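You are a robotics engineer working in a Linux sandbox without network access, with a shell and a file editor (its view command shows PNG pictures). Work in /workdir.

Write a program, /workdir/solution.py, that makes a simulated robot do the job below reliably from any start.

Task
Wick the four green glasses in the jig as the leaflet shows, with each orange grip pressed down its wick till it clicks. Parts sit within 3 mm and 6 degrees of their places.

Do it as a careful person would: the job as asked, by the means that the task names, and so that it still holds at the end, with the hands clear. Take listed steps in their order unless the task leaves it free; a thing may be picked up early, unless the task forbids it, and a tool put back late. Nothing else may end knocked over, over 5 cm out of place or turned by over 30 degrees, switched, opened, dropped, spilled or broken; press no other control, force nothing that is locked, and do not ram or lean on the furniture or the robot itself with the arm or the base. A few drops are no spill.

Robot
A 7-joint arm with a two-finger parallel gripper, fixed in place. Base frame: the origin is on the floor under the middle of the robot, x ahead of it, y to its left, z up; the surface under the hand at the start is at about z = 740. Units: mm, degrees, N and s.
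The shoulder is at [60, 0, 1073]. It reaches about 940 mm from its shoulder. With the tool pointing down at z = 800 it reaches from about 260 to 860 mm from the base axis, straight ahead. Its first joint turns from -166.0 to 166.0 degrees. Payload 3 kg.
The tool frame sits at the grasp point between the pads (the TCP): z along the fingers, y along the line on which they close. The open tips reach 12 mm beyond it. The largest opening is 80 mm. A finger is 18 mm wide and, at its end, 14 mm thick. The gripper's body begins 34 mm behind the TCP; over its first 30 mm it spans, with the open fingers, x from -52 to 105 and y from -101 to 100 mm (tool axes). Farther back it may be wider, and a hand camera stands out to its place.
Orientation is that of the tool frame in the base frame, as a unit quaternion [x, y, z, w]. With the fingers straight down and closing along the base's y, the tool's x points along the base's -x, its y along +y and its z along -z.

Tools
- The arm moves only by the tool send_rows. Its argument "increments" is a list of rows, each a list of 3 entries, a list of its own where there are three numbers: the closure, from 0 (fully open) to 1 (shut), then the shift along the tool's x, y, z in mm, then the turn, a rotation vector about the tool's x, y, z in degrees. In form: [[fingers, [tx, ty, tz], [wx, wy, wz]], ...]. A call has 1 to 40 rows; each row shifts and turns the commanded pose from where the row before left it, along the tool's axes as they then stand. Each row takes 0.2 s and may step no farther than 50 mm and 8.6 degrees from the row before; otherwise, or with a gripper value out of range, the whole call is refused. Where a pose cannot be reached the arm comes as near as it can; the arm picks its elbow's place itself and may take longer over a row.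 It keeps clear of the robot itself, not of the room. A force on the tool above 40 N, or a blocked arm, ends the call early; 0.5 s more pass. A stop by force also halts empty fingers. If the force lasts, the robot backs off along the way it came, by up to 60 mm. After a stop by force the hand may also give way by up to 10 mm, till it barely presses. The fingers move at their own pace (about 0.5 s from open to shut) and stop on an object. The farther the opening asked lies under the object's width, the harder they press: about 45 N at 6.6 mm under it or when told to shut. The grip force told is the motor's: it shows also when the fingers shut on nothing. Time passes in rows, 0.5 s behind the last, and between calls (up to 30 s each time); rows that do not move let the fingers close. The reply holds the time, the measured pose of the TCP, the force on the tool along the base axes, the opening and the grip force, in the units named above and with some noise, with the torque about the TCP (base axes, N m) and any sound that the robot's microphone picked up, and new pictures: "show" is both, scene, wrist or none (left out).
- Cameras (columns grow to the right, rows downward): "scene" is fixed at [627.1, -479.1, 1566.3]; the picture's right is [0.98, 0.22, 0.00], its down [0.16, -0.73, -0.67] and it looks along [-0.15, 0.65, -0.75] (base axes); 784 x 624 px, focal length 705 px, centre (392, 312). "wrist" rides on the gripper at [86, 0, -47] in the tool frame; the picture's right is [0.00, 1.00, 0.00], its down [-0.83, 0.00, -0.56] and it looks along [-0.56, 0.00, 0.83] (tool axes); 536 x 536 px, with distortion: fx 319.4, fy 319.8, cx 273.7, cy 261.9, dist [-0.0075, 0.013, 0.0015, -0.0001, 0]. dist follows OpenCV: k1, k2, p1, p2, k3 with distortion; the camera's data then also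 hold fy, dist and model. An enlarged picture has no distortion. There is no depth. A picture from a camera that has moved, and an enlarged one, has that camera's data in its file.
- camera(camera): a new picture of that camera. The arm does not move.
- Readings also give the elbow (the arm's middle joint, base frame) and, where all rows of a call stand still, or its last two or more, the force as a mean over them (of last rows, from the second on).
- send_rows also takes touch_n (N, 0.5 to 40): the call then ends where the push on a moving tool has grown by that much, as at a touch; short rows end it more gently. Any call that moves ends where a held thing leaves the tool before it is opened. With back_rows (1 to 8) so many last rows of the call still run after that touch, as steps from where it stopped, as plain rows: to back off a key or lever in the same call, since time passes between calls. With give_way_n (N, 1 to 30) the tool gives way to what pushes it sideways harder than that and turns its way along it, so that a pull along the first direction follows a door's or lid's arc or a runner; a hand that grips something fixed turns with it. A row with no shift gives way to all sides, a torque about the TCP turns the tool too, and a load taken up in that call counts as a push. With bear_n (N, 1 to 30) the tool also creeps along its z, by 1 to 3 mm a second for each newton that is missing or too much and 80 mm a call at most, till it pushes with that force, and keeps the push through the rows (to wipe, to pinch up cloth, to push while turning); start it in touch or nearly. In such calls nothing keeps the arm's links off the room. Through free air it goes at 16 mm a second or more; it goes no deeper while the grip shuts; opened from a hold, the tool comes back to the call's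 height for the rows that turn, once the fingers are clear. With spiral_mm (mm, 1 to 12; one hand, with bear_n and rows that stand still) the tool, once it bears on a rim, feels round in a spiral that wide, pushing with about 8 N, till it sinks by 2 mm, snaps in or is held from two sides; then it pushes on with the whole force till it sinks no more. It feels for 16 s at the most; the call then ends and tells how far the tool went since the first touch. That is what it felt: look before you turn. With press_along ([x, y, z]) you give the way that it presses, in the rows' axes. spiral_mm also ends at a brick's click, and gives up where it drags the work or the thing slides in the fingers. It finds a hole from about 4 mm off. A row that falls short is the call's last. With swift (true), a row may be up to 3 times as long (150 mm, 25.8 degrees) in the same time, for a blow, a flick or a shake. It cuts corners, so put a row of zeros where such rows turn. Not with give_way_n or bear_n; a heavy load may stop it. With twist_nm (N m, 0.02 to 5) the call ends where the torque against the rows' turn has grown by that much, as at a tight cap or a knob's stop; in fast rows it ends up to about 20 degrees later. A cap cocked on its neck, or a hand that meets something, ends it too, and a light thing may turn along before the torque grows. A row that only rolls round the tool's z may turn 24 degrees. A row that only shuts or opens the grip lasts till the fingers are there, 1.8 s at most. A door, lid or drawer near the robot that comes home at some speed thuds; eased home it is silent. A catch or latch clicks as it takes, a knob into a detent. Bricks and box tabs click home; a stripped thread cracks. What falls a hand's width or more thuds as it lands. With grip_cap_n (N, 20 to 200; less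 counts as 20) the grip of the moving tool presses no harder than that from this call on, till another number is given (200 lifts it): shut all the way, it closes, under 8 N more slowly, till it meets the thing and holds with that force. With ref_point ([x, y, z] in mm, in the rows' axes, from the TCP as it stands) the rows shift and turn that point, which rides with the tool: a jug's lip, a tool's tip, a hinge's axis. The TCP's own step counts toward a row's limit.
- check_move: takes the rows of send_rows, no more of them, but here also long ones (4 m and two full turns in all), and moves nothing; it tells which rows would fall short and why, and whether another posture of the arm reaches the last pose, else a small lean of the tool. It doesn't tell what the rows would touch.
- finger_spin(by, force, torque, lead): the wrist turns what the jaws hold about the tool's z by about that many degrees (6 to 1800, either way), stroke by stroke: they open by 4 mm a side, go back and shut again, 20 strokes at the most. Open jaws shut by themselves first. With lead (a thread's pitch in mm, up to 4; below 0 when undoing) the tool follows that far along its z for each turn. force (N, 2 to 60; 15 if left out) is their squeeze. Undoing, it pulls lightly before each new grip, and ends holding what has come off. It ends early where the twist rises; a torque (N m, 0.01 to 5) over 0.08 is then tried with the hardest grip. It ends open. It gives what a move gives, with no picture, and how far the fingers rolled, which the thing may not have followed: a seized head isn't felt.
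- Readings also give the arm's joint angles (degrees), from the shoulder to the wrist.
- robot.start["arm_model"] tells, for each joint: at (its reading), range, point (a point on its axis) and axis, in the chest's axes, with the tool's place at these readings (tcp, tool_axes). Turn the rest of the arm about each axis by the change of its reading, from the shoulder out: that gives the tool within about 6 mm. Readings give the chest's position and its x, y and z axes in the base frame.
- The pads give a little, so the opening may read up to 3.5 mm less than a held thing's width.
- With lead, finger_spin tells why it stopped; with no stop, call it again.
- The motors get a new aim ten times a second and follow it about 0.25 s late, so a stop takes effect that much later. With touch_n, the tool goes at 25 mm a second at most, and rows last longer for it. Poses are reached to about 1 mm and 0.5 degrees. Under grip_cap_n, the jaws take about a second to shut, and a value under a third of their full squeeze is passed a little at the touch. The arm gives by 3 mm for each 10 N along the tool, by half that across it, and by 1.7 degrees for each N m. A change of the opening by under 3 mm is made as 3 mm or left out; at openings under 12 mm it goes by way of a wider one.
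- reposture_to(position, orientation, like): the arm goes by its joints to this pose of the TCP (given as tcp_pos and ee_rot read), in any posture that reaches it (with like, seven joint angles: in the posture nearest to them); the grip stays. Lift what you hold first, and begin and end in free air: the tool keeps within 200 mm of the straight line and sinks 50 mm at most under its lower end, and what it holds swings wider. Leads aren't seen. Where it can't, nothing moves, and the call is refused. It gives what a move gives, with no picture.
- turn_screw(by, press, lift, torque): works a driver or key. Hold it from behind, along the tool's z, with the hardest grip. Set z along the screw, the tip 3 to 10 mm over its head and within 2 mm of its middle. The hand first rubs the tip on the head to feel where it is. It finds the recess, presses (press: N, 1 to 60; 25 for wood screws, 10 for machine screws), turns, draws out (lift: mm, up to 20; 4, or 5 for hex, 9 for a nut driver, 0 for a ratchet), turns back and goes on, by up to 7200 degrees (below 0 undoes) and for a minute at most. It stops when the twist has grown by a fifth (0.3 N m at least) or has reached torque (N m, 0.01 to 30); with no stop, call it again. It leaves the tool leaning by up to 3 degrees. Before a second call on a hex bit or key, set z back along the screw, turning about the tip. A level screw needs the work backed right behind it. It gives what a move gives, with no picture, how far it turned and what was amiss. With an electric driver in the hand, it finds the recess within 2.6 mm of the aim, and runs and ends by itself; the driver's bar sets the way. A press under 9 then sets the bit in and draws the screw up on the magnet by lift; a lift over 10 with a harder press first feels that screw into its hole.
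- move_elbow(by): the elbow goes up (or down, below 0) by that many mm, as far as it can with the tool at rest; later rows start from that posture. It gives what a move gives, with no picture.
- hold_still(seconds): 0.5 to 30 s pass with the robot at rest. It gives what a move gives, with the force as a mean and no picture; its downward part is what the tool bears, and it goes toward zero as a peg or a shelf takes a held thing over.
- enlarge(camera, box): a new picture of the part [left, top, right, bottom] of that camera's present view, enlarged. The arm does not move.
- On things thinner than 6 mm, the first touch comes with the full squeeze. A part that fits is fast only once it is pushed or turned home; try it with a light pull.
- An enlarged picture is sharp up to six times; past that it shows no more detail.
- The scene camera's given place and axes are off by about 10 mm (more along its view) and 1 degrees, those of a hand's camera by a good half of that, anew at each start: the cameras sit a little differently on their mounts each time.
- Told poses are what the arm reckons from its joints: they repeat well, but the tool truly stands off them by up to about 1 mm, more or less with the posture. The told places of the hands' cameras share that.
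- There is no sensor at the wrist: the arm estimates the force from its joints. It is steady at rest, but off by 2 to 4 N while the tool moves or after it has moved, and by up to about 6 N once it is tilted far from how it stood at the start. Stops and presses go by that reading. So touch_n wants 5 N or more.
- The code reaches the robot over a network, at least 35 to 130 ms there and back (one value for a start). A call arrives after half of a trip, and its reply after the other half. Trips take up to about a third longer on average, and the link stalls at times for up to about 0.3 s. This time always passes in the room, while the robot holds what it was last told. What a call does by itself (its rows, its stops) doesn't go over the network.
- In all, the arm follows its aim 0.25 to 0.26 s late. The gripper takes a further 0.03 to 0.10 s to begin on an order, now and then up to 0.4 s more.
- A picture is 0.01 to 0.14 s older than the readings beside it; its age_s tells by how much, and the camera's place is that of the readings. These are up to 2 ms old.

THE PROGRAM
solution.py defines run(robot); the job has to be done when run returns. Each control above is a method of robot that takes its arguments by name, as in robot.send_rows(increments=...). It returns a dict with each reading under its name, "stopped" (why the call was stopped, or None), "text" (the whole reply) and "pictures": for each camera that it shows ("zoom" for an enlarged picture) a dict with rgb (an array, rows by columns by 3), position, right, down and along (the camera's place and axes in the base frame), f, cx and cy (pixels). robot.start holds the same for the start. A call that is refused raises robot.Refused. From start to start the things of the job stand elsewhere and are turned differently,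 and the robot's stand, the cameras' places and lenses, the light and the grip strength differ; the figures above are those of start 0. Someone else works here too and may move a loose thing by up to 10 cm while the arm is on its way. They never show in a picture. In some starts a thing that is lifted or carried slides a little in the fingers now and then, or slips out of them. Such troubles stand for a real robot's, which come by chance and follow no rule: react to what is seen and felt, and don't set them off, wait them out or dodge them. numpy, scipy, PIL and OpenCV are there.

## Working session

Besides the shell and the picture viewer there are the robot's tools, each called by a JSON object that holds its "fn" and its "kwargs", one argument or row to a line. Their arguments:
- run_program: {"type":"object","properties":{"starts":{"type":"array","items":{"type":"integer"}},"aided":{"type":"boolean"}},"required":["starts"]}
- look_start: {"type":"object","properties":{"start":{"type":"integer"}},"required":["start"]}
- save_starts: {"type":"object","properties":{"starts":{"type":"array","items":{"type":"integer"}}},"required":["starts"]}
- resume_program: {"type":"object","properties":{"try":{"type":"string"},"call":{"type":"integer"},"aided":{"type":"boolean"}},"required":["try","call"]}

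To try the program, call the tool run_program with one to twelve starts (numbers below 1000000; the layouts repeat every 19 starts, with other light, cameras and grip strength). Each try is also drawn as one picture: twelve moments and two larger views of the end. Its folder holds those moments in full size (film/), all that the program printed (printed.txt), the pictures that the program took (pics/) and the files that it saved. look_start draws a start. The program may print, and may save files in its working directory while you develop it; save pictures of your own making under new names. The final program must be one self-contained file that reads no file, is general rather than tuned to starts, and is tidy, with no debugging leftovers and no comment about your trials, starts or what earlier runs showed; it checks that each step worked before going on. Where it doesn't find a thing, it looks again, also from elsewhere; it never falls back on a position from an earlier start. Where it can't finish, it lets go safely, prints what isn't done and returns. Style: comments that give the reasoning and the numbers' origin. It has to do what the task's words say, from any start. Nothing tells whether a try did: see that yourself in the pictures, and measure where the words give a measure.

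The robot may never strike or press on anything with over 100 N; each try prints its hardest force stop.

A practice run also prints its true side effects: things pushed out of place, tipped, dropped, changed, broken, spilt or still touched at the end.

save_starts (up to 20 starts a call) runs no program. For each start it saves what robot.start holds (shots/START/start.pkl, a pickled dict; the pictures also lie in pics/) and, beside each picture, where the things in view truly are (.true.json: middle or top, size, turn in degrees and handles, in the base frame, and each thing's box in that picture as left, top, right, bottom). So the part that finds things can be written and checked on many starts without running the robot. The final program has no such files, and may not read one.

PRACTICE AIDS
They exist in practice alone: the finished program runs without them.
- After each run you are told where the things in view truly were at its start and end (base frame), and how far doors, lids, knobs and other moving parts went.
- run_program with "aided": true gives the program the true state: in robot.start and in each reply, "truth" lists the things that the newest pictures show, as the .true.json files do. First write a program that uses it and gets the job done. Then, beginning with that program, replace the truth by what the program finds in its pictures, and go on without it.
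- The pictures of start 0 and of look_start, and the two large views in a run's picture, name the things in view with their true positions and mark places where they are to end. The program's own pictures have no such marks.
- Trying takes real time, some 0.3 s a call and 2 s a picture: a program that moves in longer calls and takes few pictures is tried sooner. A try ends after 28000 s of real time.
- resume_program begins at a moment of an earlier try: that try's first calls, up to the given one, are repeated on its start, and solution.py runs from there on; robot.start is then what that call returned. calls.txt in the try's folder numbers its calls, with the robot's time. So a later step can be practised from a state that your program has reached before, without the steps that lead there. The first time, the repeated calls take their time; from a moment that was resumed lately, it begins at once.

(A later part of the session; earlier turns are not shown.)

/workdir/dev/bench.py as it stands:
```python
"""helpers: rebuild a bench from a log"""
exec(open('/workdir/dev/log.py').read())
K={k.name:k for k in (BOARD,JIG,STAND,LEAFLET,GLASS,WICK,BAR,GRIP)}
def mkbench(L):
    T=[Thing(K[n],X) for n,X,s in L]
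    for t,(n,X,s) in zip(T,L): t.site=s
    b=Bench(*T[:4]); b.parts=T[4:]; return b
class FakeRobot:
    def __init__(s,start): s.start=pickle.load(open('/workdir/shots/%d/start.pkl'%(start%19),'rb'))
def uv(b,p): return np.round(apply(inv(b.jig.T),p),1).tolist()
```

```bash
cd /workdir; cat src/50_plan.py
```

```text
# ---------------------------------------------------------------- grasps and ways

AMPLE = 12.         # mm of clearance; more than this is no better
SEAT_LEAN = 31.     # degrees; a hand that leans more at a seat has a poor view of it


def let_go_opening(width):
    """The fingers back off 7 mm a side, but less from a wick, where they may be in the glass's mouth."""
    return min(width + (14 if width > 5 else 10), OPEN)


class Room:
    """Tells how far the hand, and what it holds, keeps from everything else."""

    def __init__(self, bench, *left_out):
        self.bench = bench
        self.points = np.vstack([thing.skin() for thing in bench.others(*left_out)])
        self.tree = cKDTree(self.points)

    def headroom(self, points):
        """Height over the floor. Rags lie off the board's ends, heaped up to 100 mm; that is allowed for."""
        beyond = abs(apply(inv(self.bench.board.T), points)[:, 0]) - BOARD.size[0] / 2 - 45
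        return points[:, 2] - self.bench.floor(points) - np.clip(1.3 * beyond, 0, 110)

    def gap(self, T, opening, held=None):
        """The least clearance, at most AMPLE. The body's shape is less well known, so it counts as 3 mm fatter."""
        local = apply(inv(T), self.points)
        least = self.headroom(apply(T, BODY_CORNERS)).min() - 3
        for boxes, extra in ((finger_boxes(opening), 0), (BODY_BOXES, 3)):
            near = ((local > boxes[:, 0].min(0) - AMPLE - extra) & (local < boxes[:, 1].max(0) + AMPLE + extra)).all(1)
            if near.any():
                least = min(least, box_gaps(local[near], boxes).min() - extra)
        if held is not None:
            skin = apply(T @ held.in_hand, held.kind.skin)
            least = min(least, self.tree.query(skin, distance_upper_bound=AMPLE)[0].min() - 2, self.headroom(skin).min())
        return min(least, AMPLE)

    def tip_gap(self, T, width, opening):
        """How high the fingertips stay over the floor while they close, if they are up to 1 mm off."""
        x, y, z = np.meshgrid(np.linspace(-10, 10, 6), np.linspace(width / 2, opening / 2 + 15, 6), np.linspace(-6, TIP, 6))
        tips = np.stack([x, y, z], -1).reshape(-1, 3)
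        return self.headroom(apply(T, np.vstack([tips, tips * (1, -1, 1)]))).min()


BODY_CORNERS = np.vstack([corners(*box) for box in BODY_BOXES])


class Hold:
    """A way to take a part: the tool's pose in the part's own axes, and the width between the pads.

    The pads' middle lies `along` the part's length from the usual place. With a skew the hand comes turned
    about the vertical, and the closing pads swing the part round to them.
    """

    def __init__(self, kind, R, along, skew):
        corner = 9 * (abs(R[2, 0]) + abs(R[2, 2]))       # how far the pads reach down from their middle
        # Glass and wick are taken by the top. At the seat the pads have to stay 2 mm over the glass's rim
        # with a bar, and 2 mm over the bar with a grip; these two are taken by the middle to be turned over.
        height = {GLASS: 46., WICK: 70., BAR: BAR_STEP + 2 + corner, GRIP: 2 + corner}[kind]
        if kind in (BAR, GRIP) and angle_between(R[:, 2], -UP) > SEAT_LEAN:
            height = kind.middle[2]
        self.G = pose(((0, 0, height + along) if kind.round else (along, 0, height)) - R @ PAD, R)
        self.width, self.skew = 3. if kind is WICK else kind.size[np.argmax(abs(R[:, 1]))], skew
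        self.cost = abs(along) / (1 if kind is GRIP else 20) + 1.5 * (kind is BAR and self.width > 20) + abs(skew) / 5
        self.key = (*np.round(R[2], 2), along, self.width)       # holds with one key are set down alike

    def swung(self, T):
        """The pose that the closing pads give a part that has the pose T."""
        if not self.skew:
            return T
        pivot = apply(T @ self.G, PAD)
        return flat(pivot, self.skew) @ pose(-pivot) @ T


def holds(part):
    """All holds that come from above and close about level."""
    kind, lying = part.kind, 45 < part.tilt < 135
    if kind.round:
        turns = [turn([0, 0, spin + heading(part.T[2, :3])]) for spin in range(0, 360, 15)]
        turns += [turns[0] @ turn([side, 0, 0]) for side in (90, -90) if kind is GRIP]
    else:
        turns = [turn([side, 0, 0]) @ turn([0, 0, spin]) for side in (0, 90) for spin in range(0, 360, 180 if side else 90)]
    for R in (Q @ hand(0, pitch) for pitch in np.arange(-180., 180., 7.5) for Q in turns):
        _, closing, pointing = part.T[2, :3] @ R
        if pointing > -.34 or abs(closing) > (.05 if kind.round and lying else .34):
            continue
        across, shifts, skew = np.argmax(abs(R[:, 1])), (0,), 0
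        if kind is BAR and across > 0:          # across its sides or over its step, not by its ends
            shifts, skew = (0, -12, 12, -24, 24)[:5 if across == 1 else 3], 40
        elif kind is WICK:                      # a lying one is higher off the board towards its tab
            shifts = (0, 6, 11, -12, -22)[:5 if lying else 3]
        elif kind is GRIP:
            shifts, skew = (0,) if lying else (0, 5), 20 * lying
        for along, by in itertools.product(shifts, range(-skew, skew + 1, 10)):
            yield Hold(kind, R, along, by)


def awkwardness(T, arm):
    """A cost for the hand's lean and the wrist's winding; endless where the arm cannot or should not go."""
    yaw, pitch, roll = hand_angles(T[:3, :3])
    if not (-55 < pitch < 78 and abs(roll) < 20 and arm.reaches(T, 7)):
        return np.inf
    winding = wrap(yaw - arm.bearing(T[:3, 3]))
    return (pitch / 25) ** 2 + abs(pitch) / 30 + (roll / 6) ** 2 + (winding / 200) ** 2 + 8 * (not arm.reaches(T))


def tightness(gap):
    return np.inf if gap < 1.5 else 12 / gap - 12 / AMPLE


class Plan:
    """How one part is taken (pick: the tool's pose) and where it goes (goal: the part's pose)."""

    def __init__(self, part, hold, pick, opening, goal, site, cost):
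        self.part, self.hold, self.pick, self.opening = part, hold, pick, opening
        self.goal, self.site, self.cost = goal, site, cost


def take_with(part, hold, room):
    """The tool's pose, the opening and the cost of taking the part so."""
    best, swung = (None, None, np.inf), hold.swung(part.T)
    skin, skew = apply(swung, part.kind.skin), np.radians(abs(hold.skew))
    if hold.skew and (room.tree.query(skin)[0].min() < 4 or room.headroom(skin).min() < -2):
        return best
    for spare, cost in ((8, 0), (4, .8)):
        opening = min(hold.width / np.cos(skew) + 22 * np.tan(skew) + 2 * spare, OPEN)
        T = swung @ hold.G
        T = shifted(T, UP * max(1 - room.tip_gap(T, hold.width, opening), 0))
        # After that lift the pads must still cover the part's middle line, and the palm must clear it.
        local = apply(inv(T), skin)
        between = (abs(local[:, 0]) < 8) & (local[:, 2] < TIP - 2.5) & (local[:, 2] > -5)
        if not between.any() or np.ptp(local[between, 1]) < .93 * hold.width - .5 or box_gaps(local, BODY_BOXES).min() < 5:
            continue
        cost += tightness(min(room.gap(T, opening), room.gap(T, hold.width)))
        if cost < best[2]:
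            best = T, opening, cost
        if cost < .8:
            break
    return best


def best_plan(part, ends, bench, arm):
    """The easiest way to take the part and bring it to an end; None if there is none.

    ends(G) lists the ends for a hold G as (the part's pose, site, cost).
    """
    room, best, known = Room(bench, part), None, {}
    options = [(hold.cost + awkwardness(hold.swung(part.T) @ hold.G, arm), hold) for hold in holds(part)]
    for cost, hold in sorted(options, key=lambda pair: pair[0]):
        limit = np.inf if best is None else best.cost
        if cost >= limit:
            break
        pick, opening, more = take_with(part, hold, room)
        if cost + more >= limit:
            continue
        G = inv(hold.swung(part.T)) @ pick
        key = hold.key + (round(float(np.linalg.norm(G[:3, 3] - hold.G[:3, 3]))),)
        if key not in known:
            known[key] = best_end(G, hold.width, ends(G), room, arm)
        tool, site, last = known[key]
        if cost + more + last < limit:
            best = Plan(part, hold, pick, opening, tool @ inv(G), site, cost + more + last)
    return best


def best_end(G, width, ends, room, arm):
    """The end that leaves the hand most at ease: the tool's pose there, the site and the cost."""
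    best = None, None, np.inf
    for cost, T, site in sorted(((cost + awkwardness(goal @ G, arm), goal @ G, site) for goal, site, cost in ends),
                                key=lambda end: end[0]):
        if cost >= best[2]:
            break
        opening = let_go_opening(width)
        cost += tightness(min(room.gap(T, width), room.gap(T, opening)))
        if cost < best[2] and room.tip_gap(T, width, opening) > .5:
            best = T, site, cost
    return best


def seats(kind, sites, bench):
    """Ends at these sites, with each turn that the part may have there."""
    ends = [(bench.seat(kind, site) @ flat((0, 0, 0), yaw), site, .05 * n)
            for n, site in enumerate(sites) for yaw in range(0, 360, 15 if kind.round else 180)]
    return lambda G: ends if angle_between(G[:3, 2], -UP) < SEAT_LEAN else []


def clearings(part, bench):
    """Ends on a free patch of the board, the more upright the better, for a part that needs a new hold."""
    kind = part.kind
    grid = Chart(bench.board.T, (-340, -110), (341, 111), 20).points.reshape(-1, 3) + UP * BOARD.size[2]
    free = np.min([thing.gaps(grid) for thing in bench.others(part)], 0)
    merit = np.minimum(free, 110) - np.linalg.norm(grid - part.middle, axis=1) / 15 - abs(np.linalg.norm(grid[:, :2], axis=1) - 560) / 8
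    merit[free < 45] = -np.inf
    spots = []
    while len(spots) < 3 and np.isfinite(merit.max()):
        spots.append(grid[merit.argmax()])
        merit[np.linalg.norm(grid - spots[-1], axis=1) < 80] = -np.inf

    def ends(G):
        found, small = [], kind in (BAR, GRIP)
        for pitch in np.arange(-52.5, 76., 7.5):
            R = hand(0, pitch) @ G[:3, :3].T
            tilt = angle_between(R[:, 2], UP)
            rest = 90 * round(tilt / 90)
            # Bars and grips settle flat from 25 degrees (they tip at 38 and more); the tall parts must stand true.
            if abs(tilt - rest) < (25 if small or rest else 4) and (kind.round or abs(R[2, 0]) < .1):
                # Letting go a little over the board leaves the hand room to lean further.
                for spot, over in itertools.product(spots, (0, 4, 8) if small else (0,)):
                    T = shifted(bench.rested(kind, R, spot), UP * over - spot)
                    cost = rest / 2 + abs(tilt - rest) / 3 + over / 4
                    found += [(flat(spot, yaw) @ T, None, cost) for yaw in range(0, 360, 30)]
        return found
    return ends


def shut_in(part, bench, arm):
    """Whether the hand could hardly get at the part once the jig is full."""
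    full = copy.copy(bench)
    full.parts = [Thing(kind, bench.seat(kind, site)) for kind in SEATS for site in SITES]
    plan = best_plan(part, clearings(part, full), full, arm)
    return plan is None or Room(full).gap(plan.pick, plan.opening) < 3.5


def way(start, goal, room, arm, opening, held):
    """Stops that lead up, across and down to the goal, no higher than needed; None if there are none."""
    middle = (start[:3, 3] + goal[:3, 3]) / 2
    middle[:2] *= min(1, 600 / np.linalg.norm(middle[:2]))
    # The way clears a glass wherever someone may have put one, and leaves room for a load that slides down.
    sag = UP * (0 if held is None else 8)
    hangs = TIP if held is None else max(TIP, start[2, 3] - apply(start @ held.in_hand, held.kind.skin)[:, 2].min())
    lowest = room.bench.board.top + GLASS.size[2] + hangs + 8
    for z in np.arange(max(start[2, 3], goal[2, 3], lowest), 1200, 15):
        # Straight across, or by way of a place near the robot where the hand has room to turn.
        for via in ([], [pose(middle, start[:3, :3]), pose(middle, goal[:3, :3])]):
            stops = [arm.within_reach(pose((*T[:2, 3], z), T[:3, :3]), 8) for T in [start, *via, goal]]
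            poses = stops[:1] + [T for A, B in zip(stops, stops[1:]) for T in arm.between(A, B, 15, 7)]
            if all(arm.reaches(T, 12) for T in poses) and all(room.gap(shifted(T, -sag), opening, held) >= AMPLE - 3 for T in poses):
                return stops + [goal]
    return None
```

```bash
cd /workdir; cat src/30_arm.py; cat dev/plan.py; cat dev/ed.py
```

```text
# ---------------------------------------------------------------- arm and eye

class Trouble(Exception):
    """A step did not work out. If things are not as they were thought to be, near tells where to look."""

    def __init__(self, why, near=None):
        super().__init__(why)
        self.near = near


class Arm:
    """Sends absolute poses through the robot's relative rows."""

    def __init__(self, robot):
        self.robot = robot
        self.clicks = 0
        self.note(robot.start)
        self.aim = self.tool.copy()          # what the robot is taken to be aiming at
        self.closure = float(np.clip(1 - self.width / OPEN, 0, 1))
        model = robot.start['arm_model']
        self.shoulder = np.add(robot.start['chest position'], model['point'][0])
        self.wrist_range = model['range'][6]

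    def note(self, reply):
        self.reply, self.joints = reply, reply['joint angles']
        self.stopped = reply['stopped'] or ('out of reach' if 'out of reach' in reply['text'] else None)
        self.tool = pose(reply['tcp_pos'], Rotation.from_quat(reply['ee_rot']).as_matrix())
        self.width, self.force = reply['gripper_width'], np.array(reply['ft_force'], float)
        self.clicks += any(sound in str(reply.get('heard')) for sound in ('snap', 'click'))

    def bearing(self, p):
        return heading(np.asarray(p) - self.shoulder)

    def wound_yaw(self, T):
        """The tool's yaw, counted so that it passes through no stop of the last joint."""
        middle = self.bearing(T[:3, 3]) - np.mean(self.wrist_range)
        return middle + wrap(hand_angles(T[:3, :3])[0] - middle)

    def reaches(self, T, slack=0.):
        """A quick test from the arm's build; check_move has the last word.

        The wrist joint lies 207 mm behind the TCP and 88 mm aside, and at most 719 mm from the shoulder.
        Fingers that point far outward come into line with the forearm, where the wrist flips over.
        """
        z = T[:3, 2]
        to_shoulder = self.shoulder - (T[:3, 3] - 207 * z)
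        along = to_shoulder @ z
        span = np.hypot(np.linalg.norm(to_shoulder - along * z) - 88, along)
        last_joint = self.bearing(T[:3, 3]) - self.wound_yaw(T)
        return (190 < span < 706 + slack and z @ level(self.bearing(T[:3, 3])) < np.sin(np.radians(33 + slack / 4))
                and self.wrist_range[0] + 20 - slack < last_joint < self.wrist_range[1] - 20 + slack)

    def within_reach(self, T, slack=0.):
        """The pose, drawn towards the robot if it lies too far out."""
        nearer = (shifted(T, -by * level(self.bearing(T[:3, 3]))) for by in range(0, 200, 5))
        return next((near for near in nearer if self.reaches(near, slack)), T)

    def between(self, A, B, step, turn_step=8., eased=False):
        """Poses from A (left out) to B, on a straight line and with the wrist wound the allowed way."""
        a, b = (np.array([self.wound_yaw(T), *hand_angles(T[:3, :3])[1:]]) for T in (A, B))
        sweep = abs(b - a)[0] + np.linalg.norm((b - a)[1:])
        n = max(int(np.ceil(max(np.linalg.norm(B[:3, 3] - A[:3, 3]) / step, sweep / turn_step))), 1)
        pace = np.array([.5] + [1.] * (n - 1) + [.5]) if eased and n > 1 else np.ones(n)
        return [pose(A[:3, 3] + s * (B[:3, 3] - A[:3, 3]), hand(*(a + s * (b - a))))
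                for s in np.cumsum(pace) / pace.sum()]

    def rows(self, start, poses):
        steps = [inv(A) @ B for A, B in zip([start] + poses, poses)]
        return [[self.closure, d[:3, 3].tolist(), turn_of(d[:3, :3]).tolist()] for d in steps]

    def follow(self, poses, **options):
        """Run through the poses; says whether the arm got through without a stop."""
        for k in range(0, len(poses), 40):
            part = poses[k:k + 40]
            self.note(self.robot.send_rows(increments=self.rows(self.aim, part), **options))
            self.aim = part[-1].copy()
            if self.stopped:
                self.aim = self.tool.copy()
                return False
        return True

    def move(self, *stops, step=45., still=1, **options):
        """Go straight from stop to stop, and learn from where the arm ends how its aim is off."""
        poses = []
        for A, B in zip((self.aim,) + stops, stops):
            if not np.allclose(A, B, atol=.01):
                # A still row at each stop keeps the lagging arm from cutting the corner.
                poses += self.between(A, B, step, eased=True) + [B]
        if not self.follow(poses + [stops[-1]] * (still - bool(poses)), **options):
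            return False
        # Joint friction scatters the end by some 0.4 mm, so only a part of a small error is real.
        off = self.tool[:3, 3] - self.aim[:3, 3]
        share = 1. if np.linalg.norm(off) > 2.5 else .4
        twist = turn_of(self.tool[:3, :3] @ self.aim[:3, :3].T)
        self.aim = pose(self.aim[:3, 3] + share * off, turn(share * twist) @ self.aim[:3, :3])
        return True

    def raise_elbow(self):
        """From move to move the elbow sags sideways (the third joint turns), until the first joint meets its stop."""
        for _ in range(3):
            if abs(self.joints[2]) > 15:
                self.note(self.robot.move_elbow(by=200))

    def unwind(self, z):
        """Get back to the posture with the elbow on top, at a height where the hand may swing wide."""
        self.move(pose((*self.aim[:2, 3], z), self.aim[:3, :3]))
        bearing = self.bearing(self.tool[:3, 3])
        # The joints' angles are those of an arm that holds its hand straight down at middle reach.
        self.note(self.robot.reposture_to(position=(480 * level(bearing) + UP * z).tolist(),
                                          orientation=Rotation.from_matrix(hand(bearing)).as_quat().tolist(),
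                                          like=[bearing, 0, 0, 110, 0, 70, 0]))
        self.aim = self.tool.copy()

    def open_to(self, opening):
        self.closure = float(np.clip(1 - opening / OPEN, 0, 1))
        self.follow([self.aim.copy()])


class Eye:
    """The hand camera."""

    def __init__(self, robot, arm):
        self.robot, self.arm = robot, arm
        self.lens = robot.start['pictures']['wrist']
        self.told_mount = inv(arm.tool) @ camera_pose(self.lens)
        self.fix = np.eye(4)
        self.grey = np.array([88., 88., 80.])       # the board's usual colour, until it is measured

    @property
    def mount(self):
        return self.told_mount @ self.fix

    def look(self, points=None, margin=6.):
        """A picture of the whole view, or enlarged round the given points with a margin in mm."""
        size = np.array(self.lens['rgb'].shape[1::-1])
        side, low = size.min(), np.zeros(2)
        if points is not None:
            c = apply(inv(self.arm.tool @ self.mount), points)
            depth = np.maximum(c[:, 2:], 20.)
            px = np.array([self.lens['cx'], self.lens['cy']]) + self.lens['f'] * c[:, :2] / depth
            # Past six times there is no more detail.
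            side = int(np.clip(np.ptp(px, axis=0).max() + 2 * margin * self.lens['f'] / depth.min(), side / 6, side))
            low = np.clip((px.min(0) + px.max(0) - side) / 2, 0, size - side)
        box = [int(low[0]), int(low[1]), int(low[0]) + int(side), int(low[1]) + int(side)]
        view = View(self.robot.enlarge(camera='wrist', box=box)['pictures']['zoom'], self, self.arm.width)
        self.arm.tool = view.tool.copy()            # finer than the readings' rounded quaternion
        return view
exec(open('/workdir/dev/bench.py').read())
def ang(T): return np.round(hand_angles(T[:3,:3])).astype(int).tolist()
def show(p,t):
    print('  ',p and (ang(p.pick),'along',p.hold.key[3],'w',p.hold.width,'skew',p.hold.skew,round(p.opening),p.site,ang(p.goal@inv(p.hold.swung(p.part.T))@p.pick),'tilt %d'%angle_between(p.goal[:3,2],UP),round(float(p.cost),1)),'%.1fs'%(time.time()-t),flush=True)
def last(r,kind,call=None):
    D=pickle.load(open('/workdir/runs/%s/log.pkl'%r,'rb')); b=mkbench(D['bench'] if call is None else D['snaps'][call][0]); j=Job(FakeRobot(int(r.split('start')[1]))); j.bench=b
    for part in b.of(kind):
        if part.site is None:
            print(r,kind.name,uv(b,part.middle),round(part.tilt))
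            t=time.time(); show(best_plan(part,j.to_seats(part),b,j.arm),t)
            t=time.time(); show(best_plan(part,clearings(part,b),b,j.arm),t)
    return j
def _p(f): return '/workdir/'+f if '/' in f else '/workdir/src/'+f+'.py'
def sub(f,a,b,n=1):
    f=_p(f); s=open(f).read(); assert s.count(a)==n,(f,a,s.count(a)); open(f,'w').write(s.replace(a,b))
def between(f,a,b,new):
    f=_p(f); s=open(f).read(); assert s.count(a)==1,(f,a,s.count(a)); i=s.index(a); j=s.index(b,i); open(f,'w').write(s[:i]+new+s[j:])
```

```bash
cd /workdir; cat src/60_job.py
```

```text
# ---------------------------------------------------------------- getting about and looking

LOOK_HEIGHT = 55.      # mm above a grasp: the part is then in the middle of the picture, clear of the fingers


class Load:
    """The part that is in the fingers."""

    def __init__(self, part, in_hand, width, full_width):
        self.part, self.kind, self.in_hand, self.width = part, part.kind, in_hand, width
        self.share = (1 + width / full_width) / 2       # of its width; the pads and the part give about alike
        self.misses = 0                                 # how often it has failed to go to its seat with this hold


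class Scout:
    """Moves the hand about and keeps the bench up to date."""

    def __init__(self, robot):
        self.robot = robot
        self.arm = Arm(robot)
        self.eye = Eye(robot, self.arm)
        self.bench = None
        self.held = None
        self.sweeps = 0

    def check_hold(self):
        if self.held is not None and self.arm.width < .4 * self.held.width:
            load, self.held = self.held, None
            raise Trouble(f'the {load.kind.name} slipped out of the fingers', near=self.arm.tool[:3, 3])

    def go(self, *stops, **options):
        """Move in free air; a stop there means that something is not as it was thought to be."""
        done = self.arm.move(*stops, **options)
        self.check_hold()
        if not done:
            raise Trouble(f'a move was cut short ({self.arm.stopped})', near=self.arm.tool[:3, 3])

    def travel(self, goal):
        stops = [goal] if self.bench is None else way(self.arm.aim, goal, Room(self.bench), self.arm, self.arm.width, self.held)
        if stops is None:
            raise Trouble('there is no clear way')
        self.go(*stops, still=3)
        self.arm.raise_elbow()
        self.check_hold()

    def feel_to(self, goal, force, gentle=6.):
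        """Move straight to the goal until something pushes back; says whether something did.

        The arm stops 0.25 s late, so the last millimetres go at 10 mm/s, which adds under 10 N.
        """
        start = self.arm.aim
        length = np.linalg.norm(goal[:3, 3] - start[:3, 3])
        near = shifted(goal, (start[:3, 3] - goal[:3, 3]) * min(gentle / max(length, 1e-6), 1))
        poses = self.arm.between(start, near, 5) * int(length > gentle) + self.arm.between(near, goal, 2)
        touched = not self.arm.follow(poses + poses[-1:], touch_n=force)
        self.check_hold()
        return touched

    def masked(self, view):
        """The view, with what the held part covers counted as unseen."""
        if self.held is not None:
            view.hand.append((view.tool @ self.held.in_hand, self.held.kind.boxes))
        return view

    def find_jig(self):
        """Look down from high up: first where the scene camera is aimed, then to either side and nearer."""
        scene = self.robot.start['pictures']['scene']
        aim = np.add(scene['position'], np.multiply(scene['along'], (TABLE_GUESS - scene['position'][2]) / scene['along'][2]))
        for aside, radius in ((0, np.hypot(*aim[:2]) - 40), (-30, 500), (30, 500), (-60, 500), (60, 500)):
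            bearing = heading(aim) + aside
            self.travel(pose(np.clip(radius, 400, 650) * level(bearing) + UP * (TABLE_GUESS + 430), hand(bearing, 20)))
            view = self.eye.look()
            chart = Chart(flat(view.eye + 420 * view.pose[:3, 2], 0), (-480, -480), (480, 480), 5)
            jig = find_block(JIG, [view], chart, TABLE_GUESS + BOARD.size[2], 15)
            if jig is not None:
                return jig, view
        raise Trouble('the jig is not to be seen')

    def facing(self, T):
        """The same level pose, turned half round if need be, so that its y points away from the robot."""
        return T if T[:3, 1] @ level(self.arm.bearing(T[:3, 3])) > 0 else T @ flat((0, 0, 0), 180)

    def tour(self, frame, stops):
        """Pictures from (along, across, height, yaw, pitch, roll), all counted from the frame."""
        views = []
        for u, v, z, yaw, pitch, roll in stops:
            T = self.arm.within_reach(pose(apply(frame, (u, v, z)), hand(heading(frame[:3, 1]) + yaw, pitch, roll)))
            if self.arm.reaches(T) and (self.bench is None or Room(self.bench).gap(T, self.arm.width, self.held) >= AMPLE):
                self.travel(T)
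                views.append(self.masked(self.eye.look()))
        return views

    def set_up(self):
        """Calibrate the hand camera and find all that stays put. Returns pictures of the whole board."""
        jig, first = self.find_jig()
        frame = self.facing(jig.T)
        sweep = self.tour(frame, [(u, -30, 280, 0, 18, 0) for u in (-280, -95, 95, 280)])
        views = list(sweep)
        for again in range(3):
            # The jig's grain and the leaflet, seen with the hand turned and leant every way.
            views += self.tour(shifted(frame, UP * 25 * again), [
                (100, 30, 240, 60, 0, 15), (90, 10, 190, 30, -10, 0), (0, 20, 220, 0, 25, 0),
                (-90, 10, 190, -30, -10, 0), (-100, 30, 240, -60, 0, -15)])
            found = calibrate([first] + views)
            if found is None:
                continue
            self.eye.fix, points = found
            # Most of what lies round the jig is bare board.
            around = Chart(frame, (-340, -170), (340, 100), 8).points
            bare = ~jig.covers(around, 35)
            self.eye.grey = np.median(np.vstack([sample(view.smooth, view.pixels(around))[view.sees(around) & bare]
                                                 for view in sweep]), 0)
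            for view in [first] + views:
                view.update()
            on_top = points[jig.covers(points, -5) & (abs(points[:, 2] - jig.top) < 20)]
            floor = np.median(on_top[:, 2]) - JIG.size[2] if len(on_top) > 20 else jig.T[2, 3]
            chart = Chart(frame, (-560, -340), (560, 340), 4)
            blocks = [find_block(BOARD, [first] + sweep, chart, floor - BOARD.size[2], .01),
                      find_block(JIG, views, chart, floor, .01), find_block(STAND, views, chart, floor, .01)]
            leaflet = blocks[0] and find_leaflet(points, [first] + views, blocks[0])
            if all(blocks) and leaflet:
                for thing in blocks:
                    thing.T = self.facing(thing.T)
                self.bench = Bench(*blocks, leaflet)
                return views
        raise Trouble('the board, the jig, the stand or the leaflet could not be made out')

    def close_looks(self, place, size, count, *left_out):
        """Enlarged pictures of a place from well different sides, all with a clear line of sight."""
        room, blockers = Room(self.bench), self.bench.blockers(place, *left_out)
        probes = place + corners(*[[s * min(size / 4, 10)] * 2 + [z] for s, z in ((-1, 0), (1, 4))])
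        options = []
        for yaw, pitch in itertools.product(range(0, 360, 30), (-15, 0, 15)):
            R = hand(self.arm.bearing(place) + yaw, pitch)
            camera = pose(R=R) @ self.eye.mount
            for distance in (170, 210, 260, 320):
                T = pose(place - camera[:3, 2] * (distance + size / 2) - camera[:3, 3], R)
                if self.arm.reaches(T) and room.gap(shifted(T, -UP * 10), self.arm.width, self.held) >= AMPLE:
                    clear = in_sight(T[:3, 3] + camera[:3, 3], probes, blockers).mean()
                    options.append((T, camera[:3, 2], 60 * clear - distance / 8 - abs(wrap(yaw)) / 12 - abs(pitch) / 3))
                    break
        views = []
        while options and len(views) < count:
            options.sort(key=lambda o: o[2] + min([45] + [angle_between(o[1], v.pose[:3, 2]) for v in views]))
            T = options.pop()[0]
            if way(self.arm.aim, T, room, self.arm, self.arm.width, self.held):
                self.travel(T)
                views.append(self.masked(self.eye.look(place + corners([-size / 2] * 3, [size / 2] * 3))))
        return views

    def inspect(self, part):
        """Make out a part from close by; says whether it is there."""
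        views = self.close_looks(part.middle, max(part.kind.size) + 16, 3, part)
        f = self.bench.make_out(part.kind, part.middle, heading(part.T[:3, 0]), views, part)
        part.doubted, part.confirmed = False, part.doubted
        if f.support > FAIR:
            part.T = f.T
            if part.kind is GRIP and part.site is None and wrong_way_round(f.T, views):
                part.T = f.T @ pose(2 * GRIP.middle, turn([180, 0, 0]))
        return f.support > FAIR and all(other.gaps(part.middle) > 2 for other in self.bench.of(part.kind) if other is not part)

    def missing(self, kind):
        return len(SITES) - len(self.bench.of(kind)) - (self.held is not None and self.held.kind is kind)

    def count_in(self, kind, views):
        """Add to the bench such parts of that kind as these pictures show and it does not know yet."""
        bench = self.bench

        def add(fits, least):
            for f in sorted(fits, key=lambda f: -f.support):
                part = Thing(kind, f.T)
                if (self.missing(kind) and f.support > least and all(other.gaps(part.middle) > 2 for other in bench.of(kind))
                        and (f.support > SURE and part.tilt < 4 or self.inspect(part))):
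                    bench.parts.append(part)
        # First as parts usually stand, which is quickly done; then however they may lie.
        for usual in (True, False):
            if self.missing(kind) and kind is not WICK:
                add([bench.make_out(kind, place, yaw, views, upright_only=usual) for place, yaw, _ in bench.spot(kind, views)],
                    .25 if usual else FAIR)
            elif self.missing(kind) and usual:
                add([bench.refit(WICK, T, views, bench.blockers(T[:3, 3])) for T in bench.homes(WICK)], FAIR)
            elif self.missing(kind):
                add(bench.stray_wicks(views), .25)
        bench.settle()

    def follow_blocks(self, views):
        """If the jig or the stand has been moved, move it on the bench too, with what is in it."""
        bench = self.bench
        for thing in (bench.jig, bench.stand):
            thing.doubted, thing.confirmed = False, thing.doubted
            load = [part for part in bench.parts if thing.covers(part.middle)]
            here = fit(thing.kind, thing.T, views, 3, [1, 1, .01, .01, .01, .3], bench.blockers(thing.middle, thing))
            if here.seen > .5 and here.support < .5:
                found = find_block(thing.kind, views, Chart(thing.T, (-330, -240), (330, 240), 4), thing.T[2, 3], .01)
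                if found is not None:
                    T = min(found.T, found.T @ flat((0, 0, 0), 180), key=lambda T: angle_between(T[:3, 0], thing.T[:3, 0]))
                    for part in load:
                        part.T = T @ inv(thing.T) @ part.T
                    thing.T = T

    def take_stock(self, views, near, radius):
        """Check the known parts within that radius against the pictures, then add those that were missing."""
        bench = self.bench
        self.follow_blocks(views)
        for part in sorted(bench.parts, key=lambda part: -part.T[2, 3]):
            # A seated part is vouched for by the one that sits on it.
            bench.settle()
            covered = part.site is not None and any(other.site == part.site and other.T[2, 3] > part.T[2, 3] for other in bench.parts)
            if part.doubted or not covered and np.linalg.norm((part.middle - near)[:2]) < radius:
                f = bench.refit(part.kind, part.T, views, bench.blockers(part.middle, part))
                unsure = f.seen > .5 and (f.support < FAIR or np.linalg.norm(f.T[:3, 3] - part.T[:3, 3]) > 3)
                if (part.doubted or unsure) and not self.inspect(part):
                    bench.parts.remove(part)
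        for kind in SEATS:
            self.count_in(kind, views)

    def look_round(self, near):
        place = np.array([*near[:2], self.bench.jig.top + 10])
        self.take_stock(self.close_looks(place, 260, 4), place, 130)

    def sweep(self):
        """Look over the whole board, each time from another side."""
        self.sweeps += 1
        yaw, pitch = ((0, 5), (35, 10), (-35, 10))[self.sweeps % 3]
        stops = [(u, v, 270, yaw, pitch, 0) for v, row in ((-90, (-320, -105, 105, 320)), (70, (290, 95, -95, -290))) for u in row]
        self.take_stock(self.tour(self.bench.board.T, stops), self.bench.board.middle, np.inf)
```

```bash
cd /workdir; cat src/70_work.py
```

```text
# ---------------------------------------------------------------- the job

class Job(Scout):
    def __init__(self, robot):
        super().__init__(robot)
        self.tries = dict.fromkeys(SEATS, 20)       # moves left for each kind

    def doubt(self, part, why):
        part.doubted = True
        return Trouble(f'the {part.kind.name} {why}', near=part.middle)

    def adopt(self, thing, f):
        """Take over the fit from one view. The view may be a poor one, so a weak fit is let pass after a closer look."""
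        confirmed, thing.confirmed = thing.confirmed, False
        if f.support > .45:
            thing.T = f.T
        elif f.support < .2 or not confirmed:
            raise self.doubt(thing, 'is not where it was')

    def pick(self, plan):
        part, kind, arm = plan.part, plan.part.kind, self.arm
        G = inv(part.T) @ plan.pick
        closing = plan.pick[:3, 1]
        up = unit(UP - closing * closing[2])
        arm.closure = 1 - plan.opening / OPEN
        self.travel(shifted(plan.pick, up * LOOK_HEIGHT))
        views, looked_at = [self.eye.look()], part.confirmed
        self.adopt(part, fit(kind, part.T, views, 4, [3, 3, .5, .5, .5, 3], self.bench.blockers(part.middle, part)))
        if kind is GRIP and part.site is None and not looked_at and wrong_way_round(part.T, views):
            raise self.doubt(part, 'seems to be the wrong way round')
        pick = part.T @ G
        if Room(self.bench, part).gap(pick, plan.opening) < 1:
            raise Trouble(f'the fingers would not fit beside the {kind.name}')
        self.go(shifted(pick, up * (LOOK_HEIGHT - 15)), still=2)
        if self.feel_to(pick, 7) and arm.tool[2, 3] > pick[2, 3] + 2:
            raise self.doubt(part, 'could not be reached: the fingers met something')
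        arm.open_to(0)
        # The pads give, so the opening reads up to 3.5 mm short; a part that is taken askew may stay a little so.
        if not max(plan.hold.width - 4, .8) < arm.width < plan.hold.width + 1.5 + abs(plan.hold.skew) / 6:
            arm.open_to(plan.opening)
            raise self.doubt(part, 'was not caught')
        # The pads have centred and squared it, so it differs from the planned hold only within their plane.
        off = inv(arm.tool) @ plan.hold.swung(part.T) @ plan.hold.G
        off = pose(off[:3, 3] * (1, 0, 1), turn(turn_of(off[:3, :3]) * (0, 1, 0)))
        self.held = Load(part, off @ inv(plan.hold.G), arm.width, plan.hold.width)
        self.bench.parts.remove(part)

    def release(self, T):
        """Open the fingers and draw them up; the part is then taken to have that pose."""
        part = self.held.part
        self.arm.open_to(let_go_opening(self.held.width))
        part.T, part.site, self.held = T, None, None
        self.bench.parts.append(part)
        self.go(shifted(self.arm.aim, UP * LOOK_HEIGHT), step=15, still=3)
        return part

    def move_tab(self, view, tab):
        """Note that the held wick's tab is at that point; its stem still runs through the pads, in their plane."""
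        foot, stem = self.held.in_hand[:3, 3], self.held.in_hand[:3, 2]
        pinch, tab = foot + stem * ((PAD - foot) @ stem), apply(inv(view.tool), tab) * (1, 0, 1)
        self.held.in_hand = pose(tab, swing(stem, pinch - tab) @ self.held.in_hand[:3, :3])

    def see_held(self, view):
        """Measure how the part sits in the fingers; if it has slid much, the way to its seat has to be planned anew."""
        load, before = self.held, self.held.in_hand
        if load.kind is WICK:
            # Its creep down the fingers looks like a lean, so only a lean that could make it miss the glass is believed.
            tab = find_tab(view, apply(view.tool, before[:3, 3]), load.share)
            if tab is not None and np.linalg.norm(apply(inv(view.tool), tab) - before[:3, 3]) > 12:
                self.move_tab(view, tab)
        else:
            f = fit_held(load.kind.pinched(before[1, :3], load.share), before, view)
            now = inv(view.tool) @ f.T
            # Too little of a held glass shows to measure more than a plain slide. It is then set down and taken afresh.
            plain = np.linalg.norm((now - before)[:3, 3]) > 8 and load.part.moves < 2
            if f.support > .4 and (load.kind is not GLASS or plain):
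                load.in_hand = now
        if np.linalg.norm((load.in_hand - before)[:3, 3]) > 5 or angle_between(load.in_hand[:3, 2], before[:3, 2]) > 5:
            raise Trouble(f'the {load.kind.name} has slid in the fingers')

    def see_site(self, view, kind, site):
        """Where the seat is, judged by what the part is to rest in."""
        bench = self.bench
        seat = bench.seat(kind, site)[:3, 3]
        base = bench.jig if kind is GLASS else bench.at(BAR if kind is GRIP else GLASS, site)
        blockers = bench.blockers(seat, base) + [(glass.T, GLASS.boxes) for glass in bench.of(GLASS) if kind is GLASS]
        self.adopt(base, fit(base.kind, base.T, [self.masked(view)], 4, [2, 2, .2, .05, .05, .5], blockers, pivot=seat))
        return bench.seat(kind, site)[:3, 3] if kind is GLASS else np.array([*base.T[:2, 3], seat[2]])

    def lower_wick(self, seat):
        """Work the tab into the recess in the glass's floor, which leaves it half a millimetre a side."""
        load, arm = self.held, self.arm
        for _ in range(3):
            end = seat @ inv(load.in_hand)
            self.go(shifted(end, UP * 15), step=10, still=2)
            # The wick creeps in the fingers and slides up them at about 6 N, so the touch may not be felt.
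            self.feel_to(shifted(end, -UP), 6, gentle=16)
            # Now that the tab's height is known, one picture tells where it is.
            view = self.eye.look(seat[:3, 3] + ring(14, RECESS), 2)
            tab = find_tab(view, seat[:3, 3] + UP * RECESS / 2, load.share)
            if tab is None or np.linalg.norm((tab - seat[:3, 3])[:2]) < 3.5:
                break
            self.move_tab(view, view.at_height(tab, seat[2, 3] + RECESS))
        # The chamfer holds the tab by friction; a shrinking circle under a steady push works it down.
        top = pose((*end[:2, 3], arm.aim[2, 3]), end[:3, :3])
        arm.follow([shifted(top, min(2.5, 6 * (1 - s)) * level(900 * s) - UP * (1.5 + 4.5 * s))
                    for s in np.linspace(0, 1, 21)], touch_n=20)
        self.check_hold()

    def lower(self, end):
        """Lower the held part until it rests; says how far short of the end that is."""
        for force in (7, 7, 10):
            self.feel_to(shifted(end, -UP * 4), force, gentle=10)
            short = self.arm.tool[2, 3] - end[2, 3]
            if short < 3:
                break
        return short

    def press(self, site):
        """Press the held grip down, harder and harder, until it clicks. Push fits take up to about 25 N."""
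        for force in (12, 18, 25, 32):
            if self.arm.clicks:
                break
            self.feel_to(shifted(self.arm.aim, -UP * 14), force, gentle=14)
        if self.arm.clicks:
            self.bench.clicked.add(site)

    def put_in(self, goal, site):
        """Carry the held part over its seat, lower it there, let go and check it."""
        load, kind, arm, bench = self.held, self.held.kind, self.arm, self.bench
        # It has to pass the jig's top, the glass's rim or the wick's tip.
        depth = {GLASS: JIG.size[2], WICK: SEATS[GLASS] + GLASS.size[2]}.get(kind, SEATS[WICK] + WICK.size[2]) - SEATS[kind]
        self.travel(shifted(goal, UP * (depth + 20)) @ inv(load.in_hand))
        view = self.eye.look()
        self.see_held(view)
        seat = pose(self.see_site(view, kind, site), goal[:3, :3])
        end = seat @ inv(load.in_hand)
        entry = shifted(end, UP * (depth + 4))
        if kind in (BAR, GRIP):
            entry[:2, 3] += apply(bench.at(WICK, site).T, (0, 0, WICK.size[2]))[:2] - seat[:2, 3]
        self.go(entry, step=10, still=2)
        arm.clicks = 0
        if kind is WICK:
            self.lower_wick(seat)
        else:
            short = self.lower(end)
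            if kind is GRIP and short < depth - 12:      # the wick's tip is well up in it
                self.press(site)
            elif short > (8 if kind is GLASS else 3):
                self.go(entry, step=10)
                raise Trouble(f'the {kind.name} would not go in')
        self.check_seat(self.release(seat), site)

    def check_seat(self, part, site):
        """See that the part has come to rest in its seat, and that the wick stands."""
        bench, views = self.bench, [self.eye.look()]
        if part.kind is WICK:             # a wick that leans along the line of sight looks upright
            views += self.close_looks(part.middle, 100, 2, part)
        for thing in [part] + [bench.at(WICK, site)] * (part.kind is BAR):
            spread = [.7, .7, .3, 4, 4, .01] if thing.kind is WICK else [2, 2, .7, .5, .5, 3]
            f = fit(thing.kind, thing.T, views, 4, spread, bench.blockers(thing.middle, thing), pivot=thing.T[:3, 3])
            if f.support < (.7 if len(views) > 1 else .45) or not bench.sits(Thing(thing.kind, f.T), site):
                part.doubted = True
                raise self.doubt(thing, 'is not seated')
            thing.T = f.T
        part.site = site

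    def put_down(self, goal):
        """Set the held part down on the board, and see how it has settled."""
        end = goal @ inv(self.held.in_hand)
        self.travel(shifted(end, UP * 30))
        self.feel_to(shifted(end, -UP * 3), 7, gentle=25)
        part = self.release(self.arm.tool @ self.held.in_hand)
        part.moves += 1
        if not self.inspect(part):
            raise self.doubt(part, 'is not where it was left')

    def press_again(self, site):
        """Take hold of a grip that is on its wick but has not clicked, and press it home."""
        grip = self.bench.at(GRIP, site)
        plan = best_plan(grip, lambda G: [(grip.T, site, 0)], self.bench, self.arm)
        if plan is None:
            raise Trouble('the grip cannot be taken hold of')
        self.pick(plan)
        self.arm.clicks = 0
        self.press(site)
        self.check_seat(self.release(pose((*grip.T[:2, 3], self.bench.seat(GRIP, site)[2, 3]), grip.T[:3, :3])), site)

    def to_seats(self, part):
        """The ends for a part at the sites that need it next and are free."""
        return seats(part.kind, [site for site in SITES if self.bench.next_kind(site) is part.kind
                                 and all(other is part for other in self.bench.in_the_way(site))], self.bench)

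    def plans(self, kind):
        """Plans, the most urgent first; some are None."""
        bench, arm = self.bench, self.arm
        # What is in the way goes first, from the top down, since one part may be threaded on another.
        strays = [part for site in SITES if bench.next_kind(site) is kind for part in bench.in_the_way(site)]
        for part in sorted(strays, key=lambda part: -part.middle[2]):
            if part.kind is kind:
                yield best_plan(part, self.to_seats(part), bench, arm)
            yield best_plan(part, clearings(part, bench), bench, arm)
        # Small parts between the jig and the leaflet have to come out before the glasses and wicks fence them in.
        for part in bench.of(BAR) + bench.of(GRIP):
            if kind in (GLASS, WICK) and not (part.handy or part.moves or part.site is not None):
                part.handy = not shut_in(part, bench, arm)
                yield None if part.handy else best_plan(part, clearings(part, bench), bench, arm)
        # Then those that lie askew, while there is a choice of sites.
        loose = sorted((part for part in bench.of(kind) if part.site is None and part not in strays), key=lambda part: -round(part.tilt / 20))
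        yield from (best_plan(part, self.to_seats(part), bench, arm) for part in loose)
        yield from (best_plan(part, clearings(part, bench), bench, arm) for part in loose if part.moves < 4)

    def take(self, kind):
        """Pick up a part that can go to its seat, or else one that is better set down elsewhere first."""
        plan = next(filter(None, self.plans(kind)), None)
        if plan is None:
            self.tries[kind] -= 3
            for part in self.bench.parts:
                part.doubted |= part.kind is kind if part.site is None else self.bench.next_kind(part.site) is kind
            raise Trouble(f'no {kind.name} is to be had')
        self.pick(plan)
        return plan.goal, plan.site

    def replan(self, kind):
        """A new end for the part in the fingers: a seat while that still promises well, else the board."""
        load, G = self.held, inv(self.held.in_hand)
        ends = [(goal, site, cost + 20) for goal, site, cost in clearings(load.part, self.bench)(G)]
        if load.kind is kind and load.misses < (1 if kind is GLASS else 3):
            ends += self.to_seats(load.part)(G)
        tool, site, _ = best_end(G, load.width, ends, Room(self.bench), self.arm)
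        if tool is None:
            raise Trouble(f'there is nowhere to set the {load.kind.name} down')
        return tool @ load.in_hand, site

    def advance(self, kind):
        goal, site = self.take(kind) if self.held is None else self.replan(kind)
        if site is None:
            self.put_down(goal)
        else:
            self.put_in(goal, site)

    def recover(self, trouble):
        """Draw the hand up, and look again at whatever is in doubt or missing."""
        arm, bench = self.arm, self.bench
        if self.held is not None:
            self.held.misses += 1
        # Empty fingers that have snapped shut open again only when they are clear.
        arm.move(shifted(arm.aim, UP * max(bench.jig.top + 130 - arm.aim[2, 3], 10)), step=15)
        if abs(arm.joints[2]) > 45 or 'out of reach' in str(trouble):
            arm.unwind(bench.jig.top + 330)
        if self.held is None:
            arm.open_to(OPEN)
        if trouble.near is not None:
            self.look_round(trouble.near)
        if any(map(self.missing, SEATS)) or any(part.doubted for part in bench.parts):
            self.sweep()

    def work(self):
        """Step by step as the leaflet goes: all glasses, all wicks, all bars, all grips."""
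        views = self.set_up()
        for kind in SEATS:
            self.count_in(kind, views)
        trouble = Trouble('some parts have not been found') if any(map(self.missing, SEATS)) else None
        presses, checked = dict.fromkeys(SITES, 1), False
        for _ in range(100):
            try:
                if trouble is not None:
                    last, trouble = trouble, None
                    self.recover(last)
                kind = next((kind for kind in SEATS if self.tries[kind] > 0 and kind in map(self.bench.next_kind, SITES)), None)
                silent = [site for site in SITES if self.bench.at(GRIP, site) and site not in self.bench.clicked and presses[site]]
                if silent and self.held is None:
                    presses[silent[0]] -= 1
                    self.press_again(silent[0])
                elif kind is not None:
                    self.tries[kind] -= 1
                    self.advance(kind)
                elif self.held is not None:
                    self.advance(None)
                elif not checked:
                    checked = True
                    self.look_round(self.bench.jig.middle)
                else:
                    return
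            except Trouble as new:
                trouble = new
            except self.robot.Refused as refusal:
                trouble = Trouble(f'the robot refused a call ({refusal})')

    def finish(self):
        """Leave the hand empty and clear, and tell what is not done."""
        arm, bench = self.arm, self.bench
        if self.held is not None:
            self.feel_to(shifted(arm.aim, -UP * (arm.aim[2, 3] - bench.board.top)), 7)
            self.release(arm.tool @ self.held.in_hand)
        if bench is None:
            return print('Not done: nothing has been put together.')
        arm.move(arm.within_reach(pose((*arm.aim[:2, 3], max(arm.aim[2, 3], bench.jig.top + 220)), arm.aim[:3, :3])), step=30)
        for site in SITES:
            kind = bench.next_kind(site)
            if kind is not None or site not in bench.clicked:
                print(f'Not done: pocket {site + 1}', f'lacks its {kind.name}.' if kind else 'has a grip that did not click.')


def run(robot):
    job = Job(robot)
    try:
        job.work()
    except Trouble as trouble:
        print('Stopped:', trouble)
    finally:
        job.finish()
```

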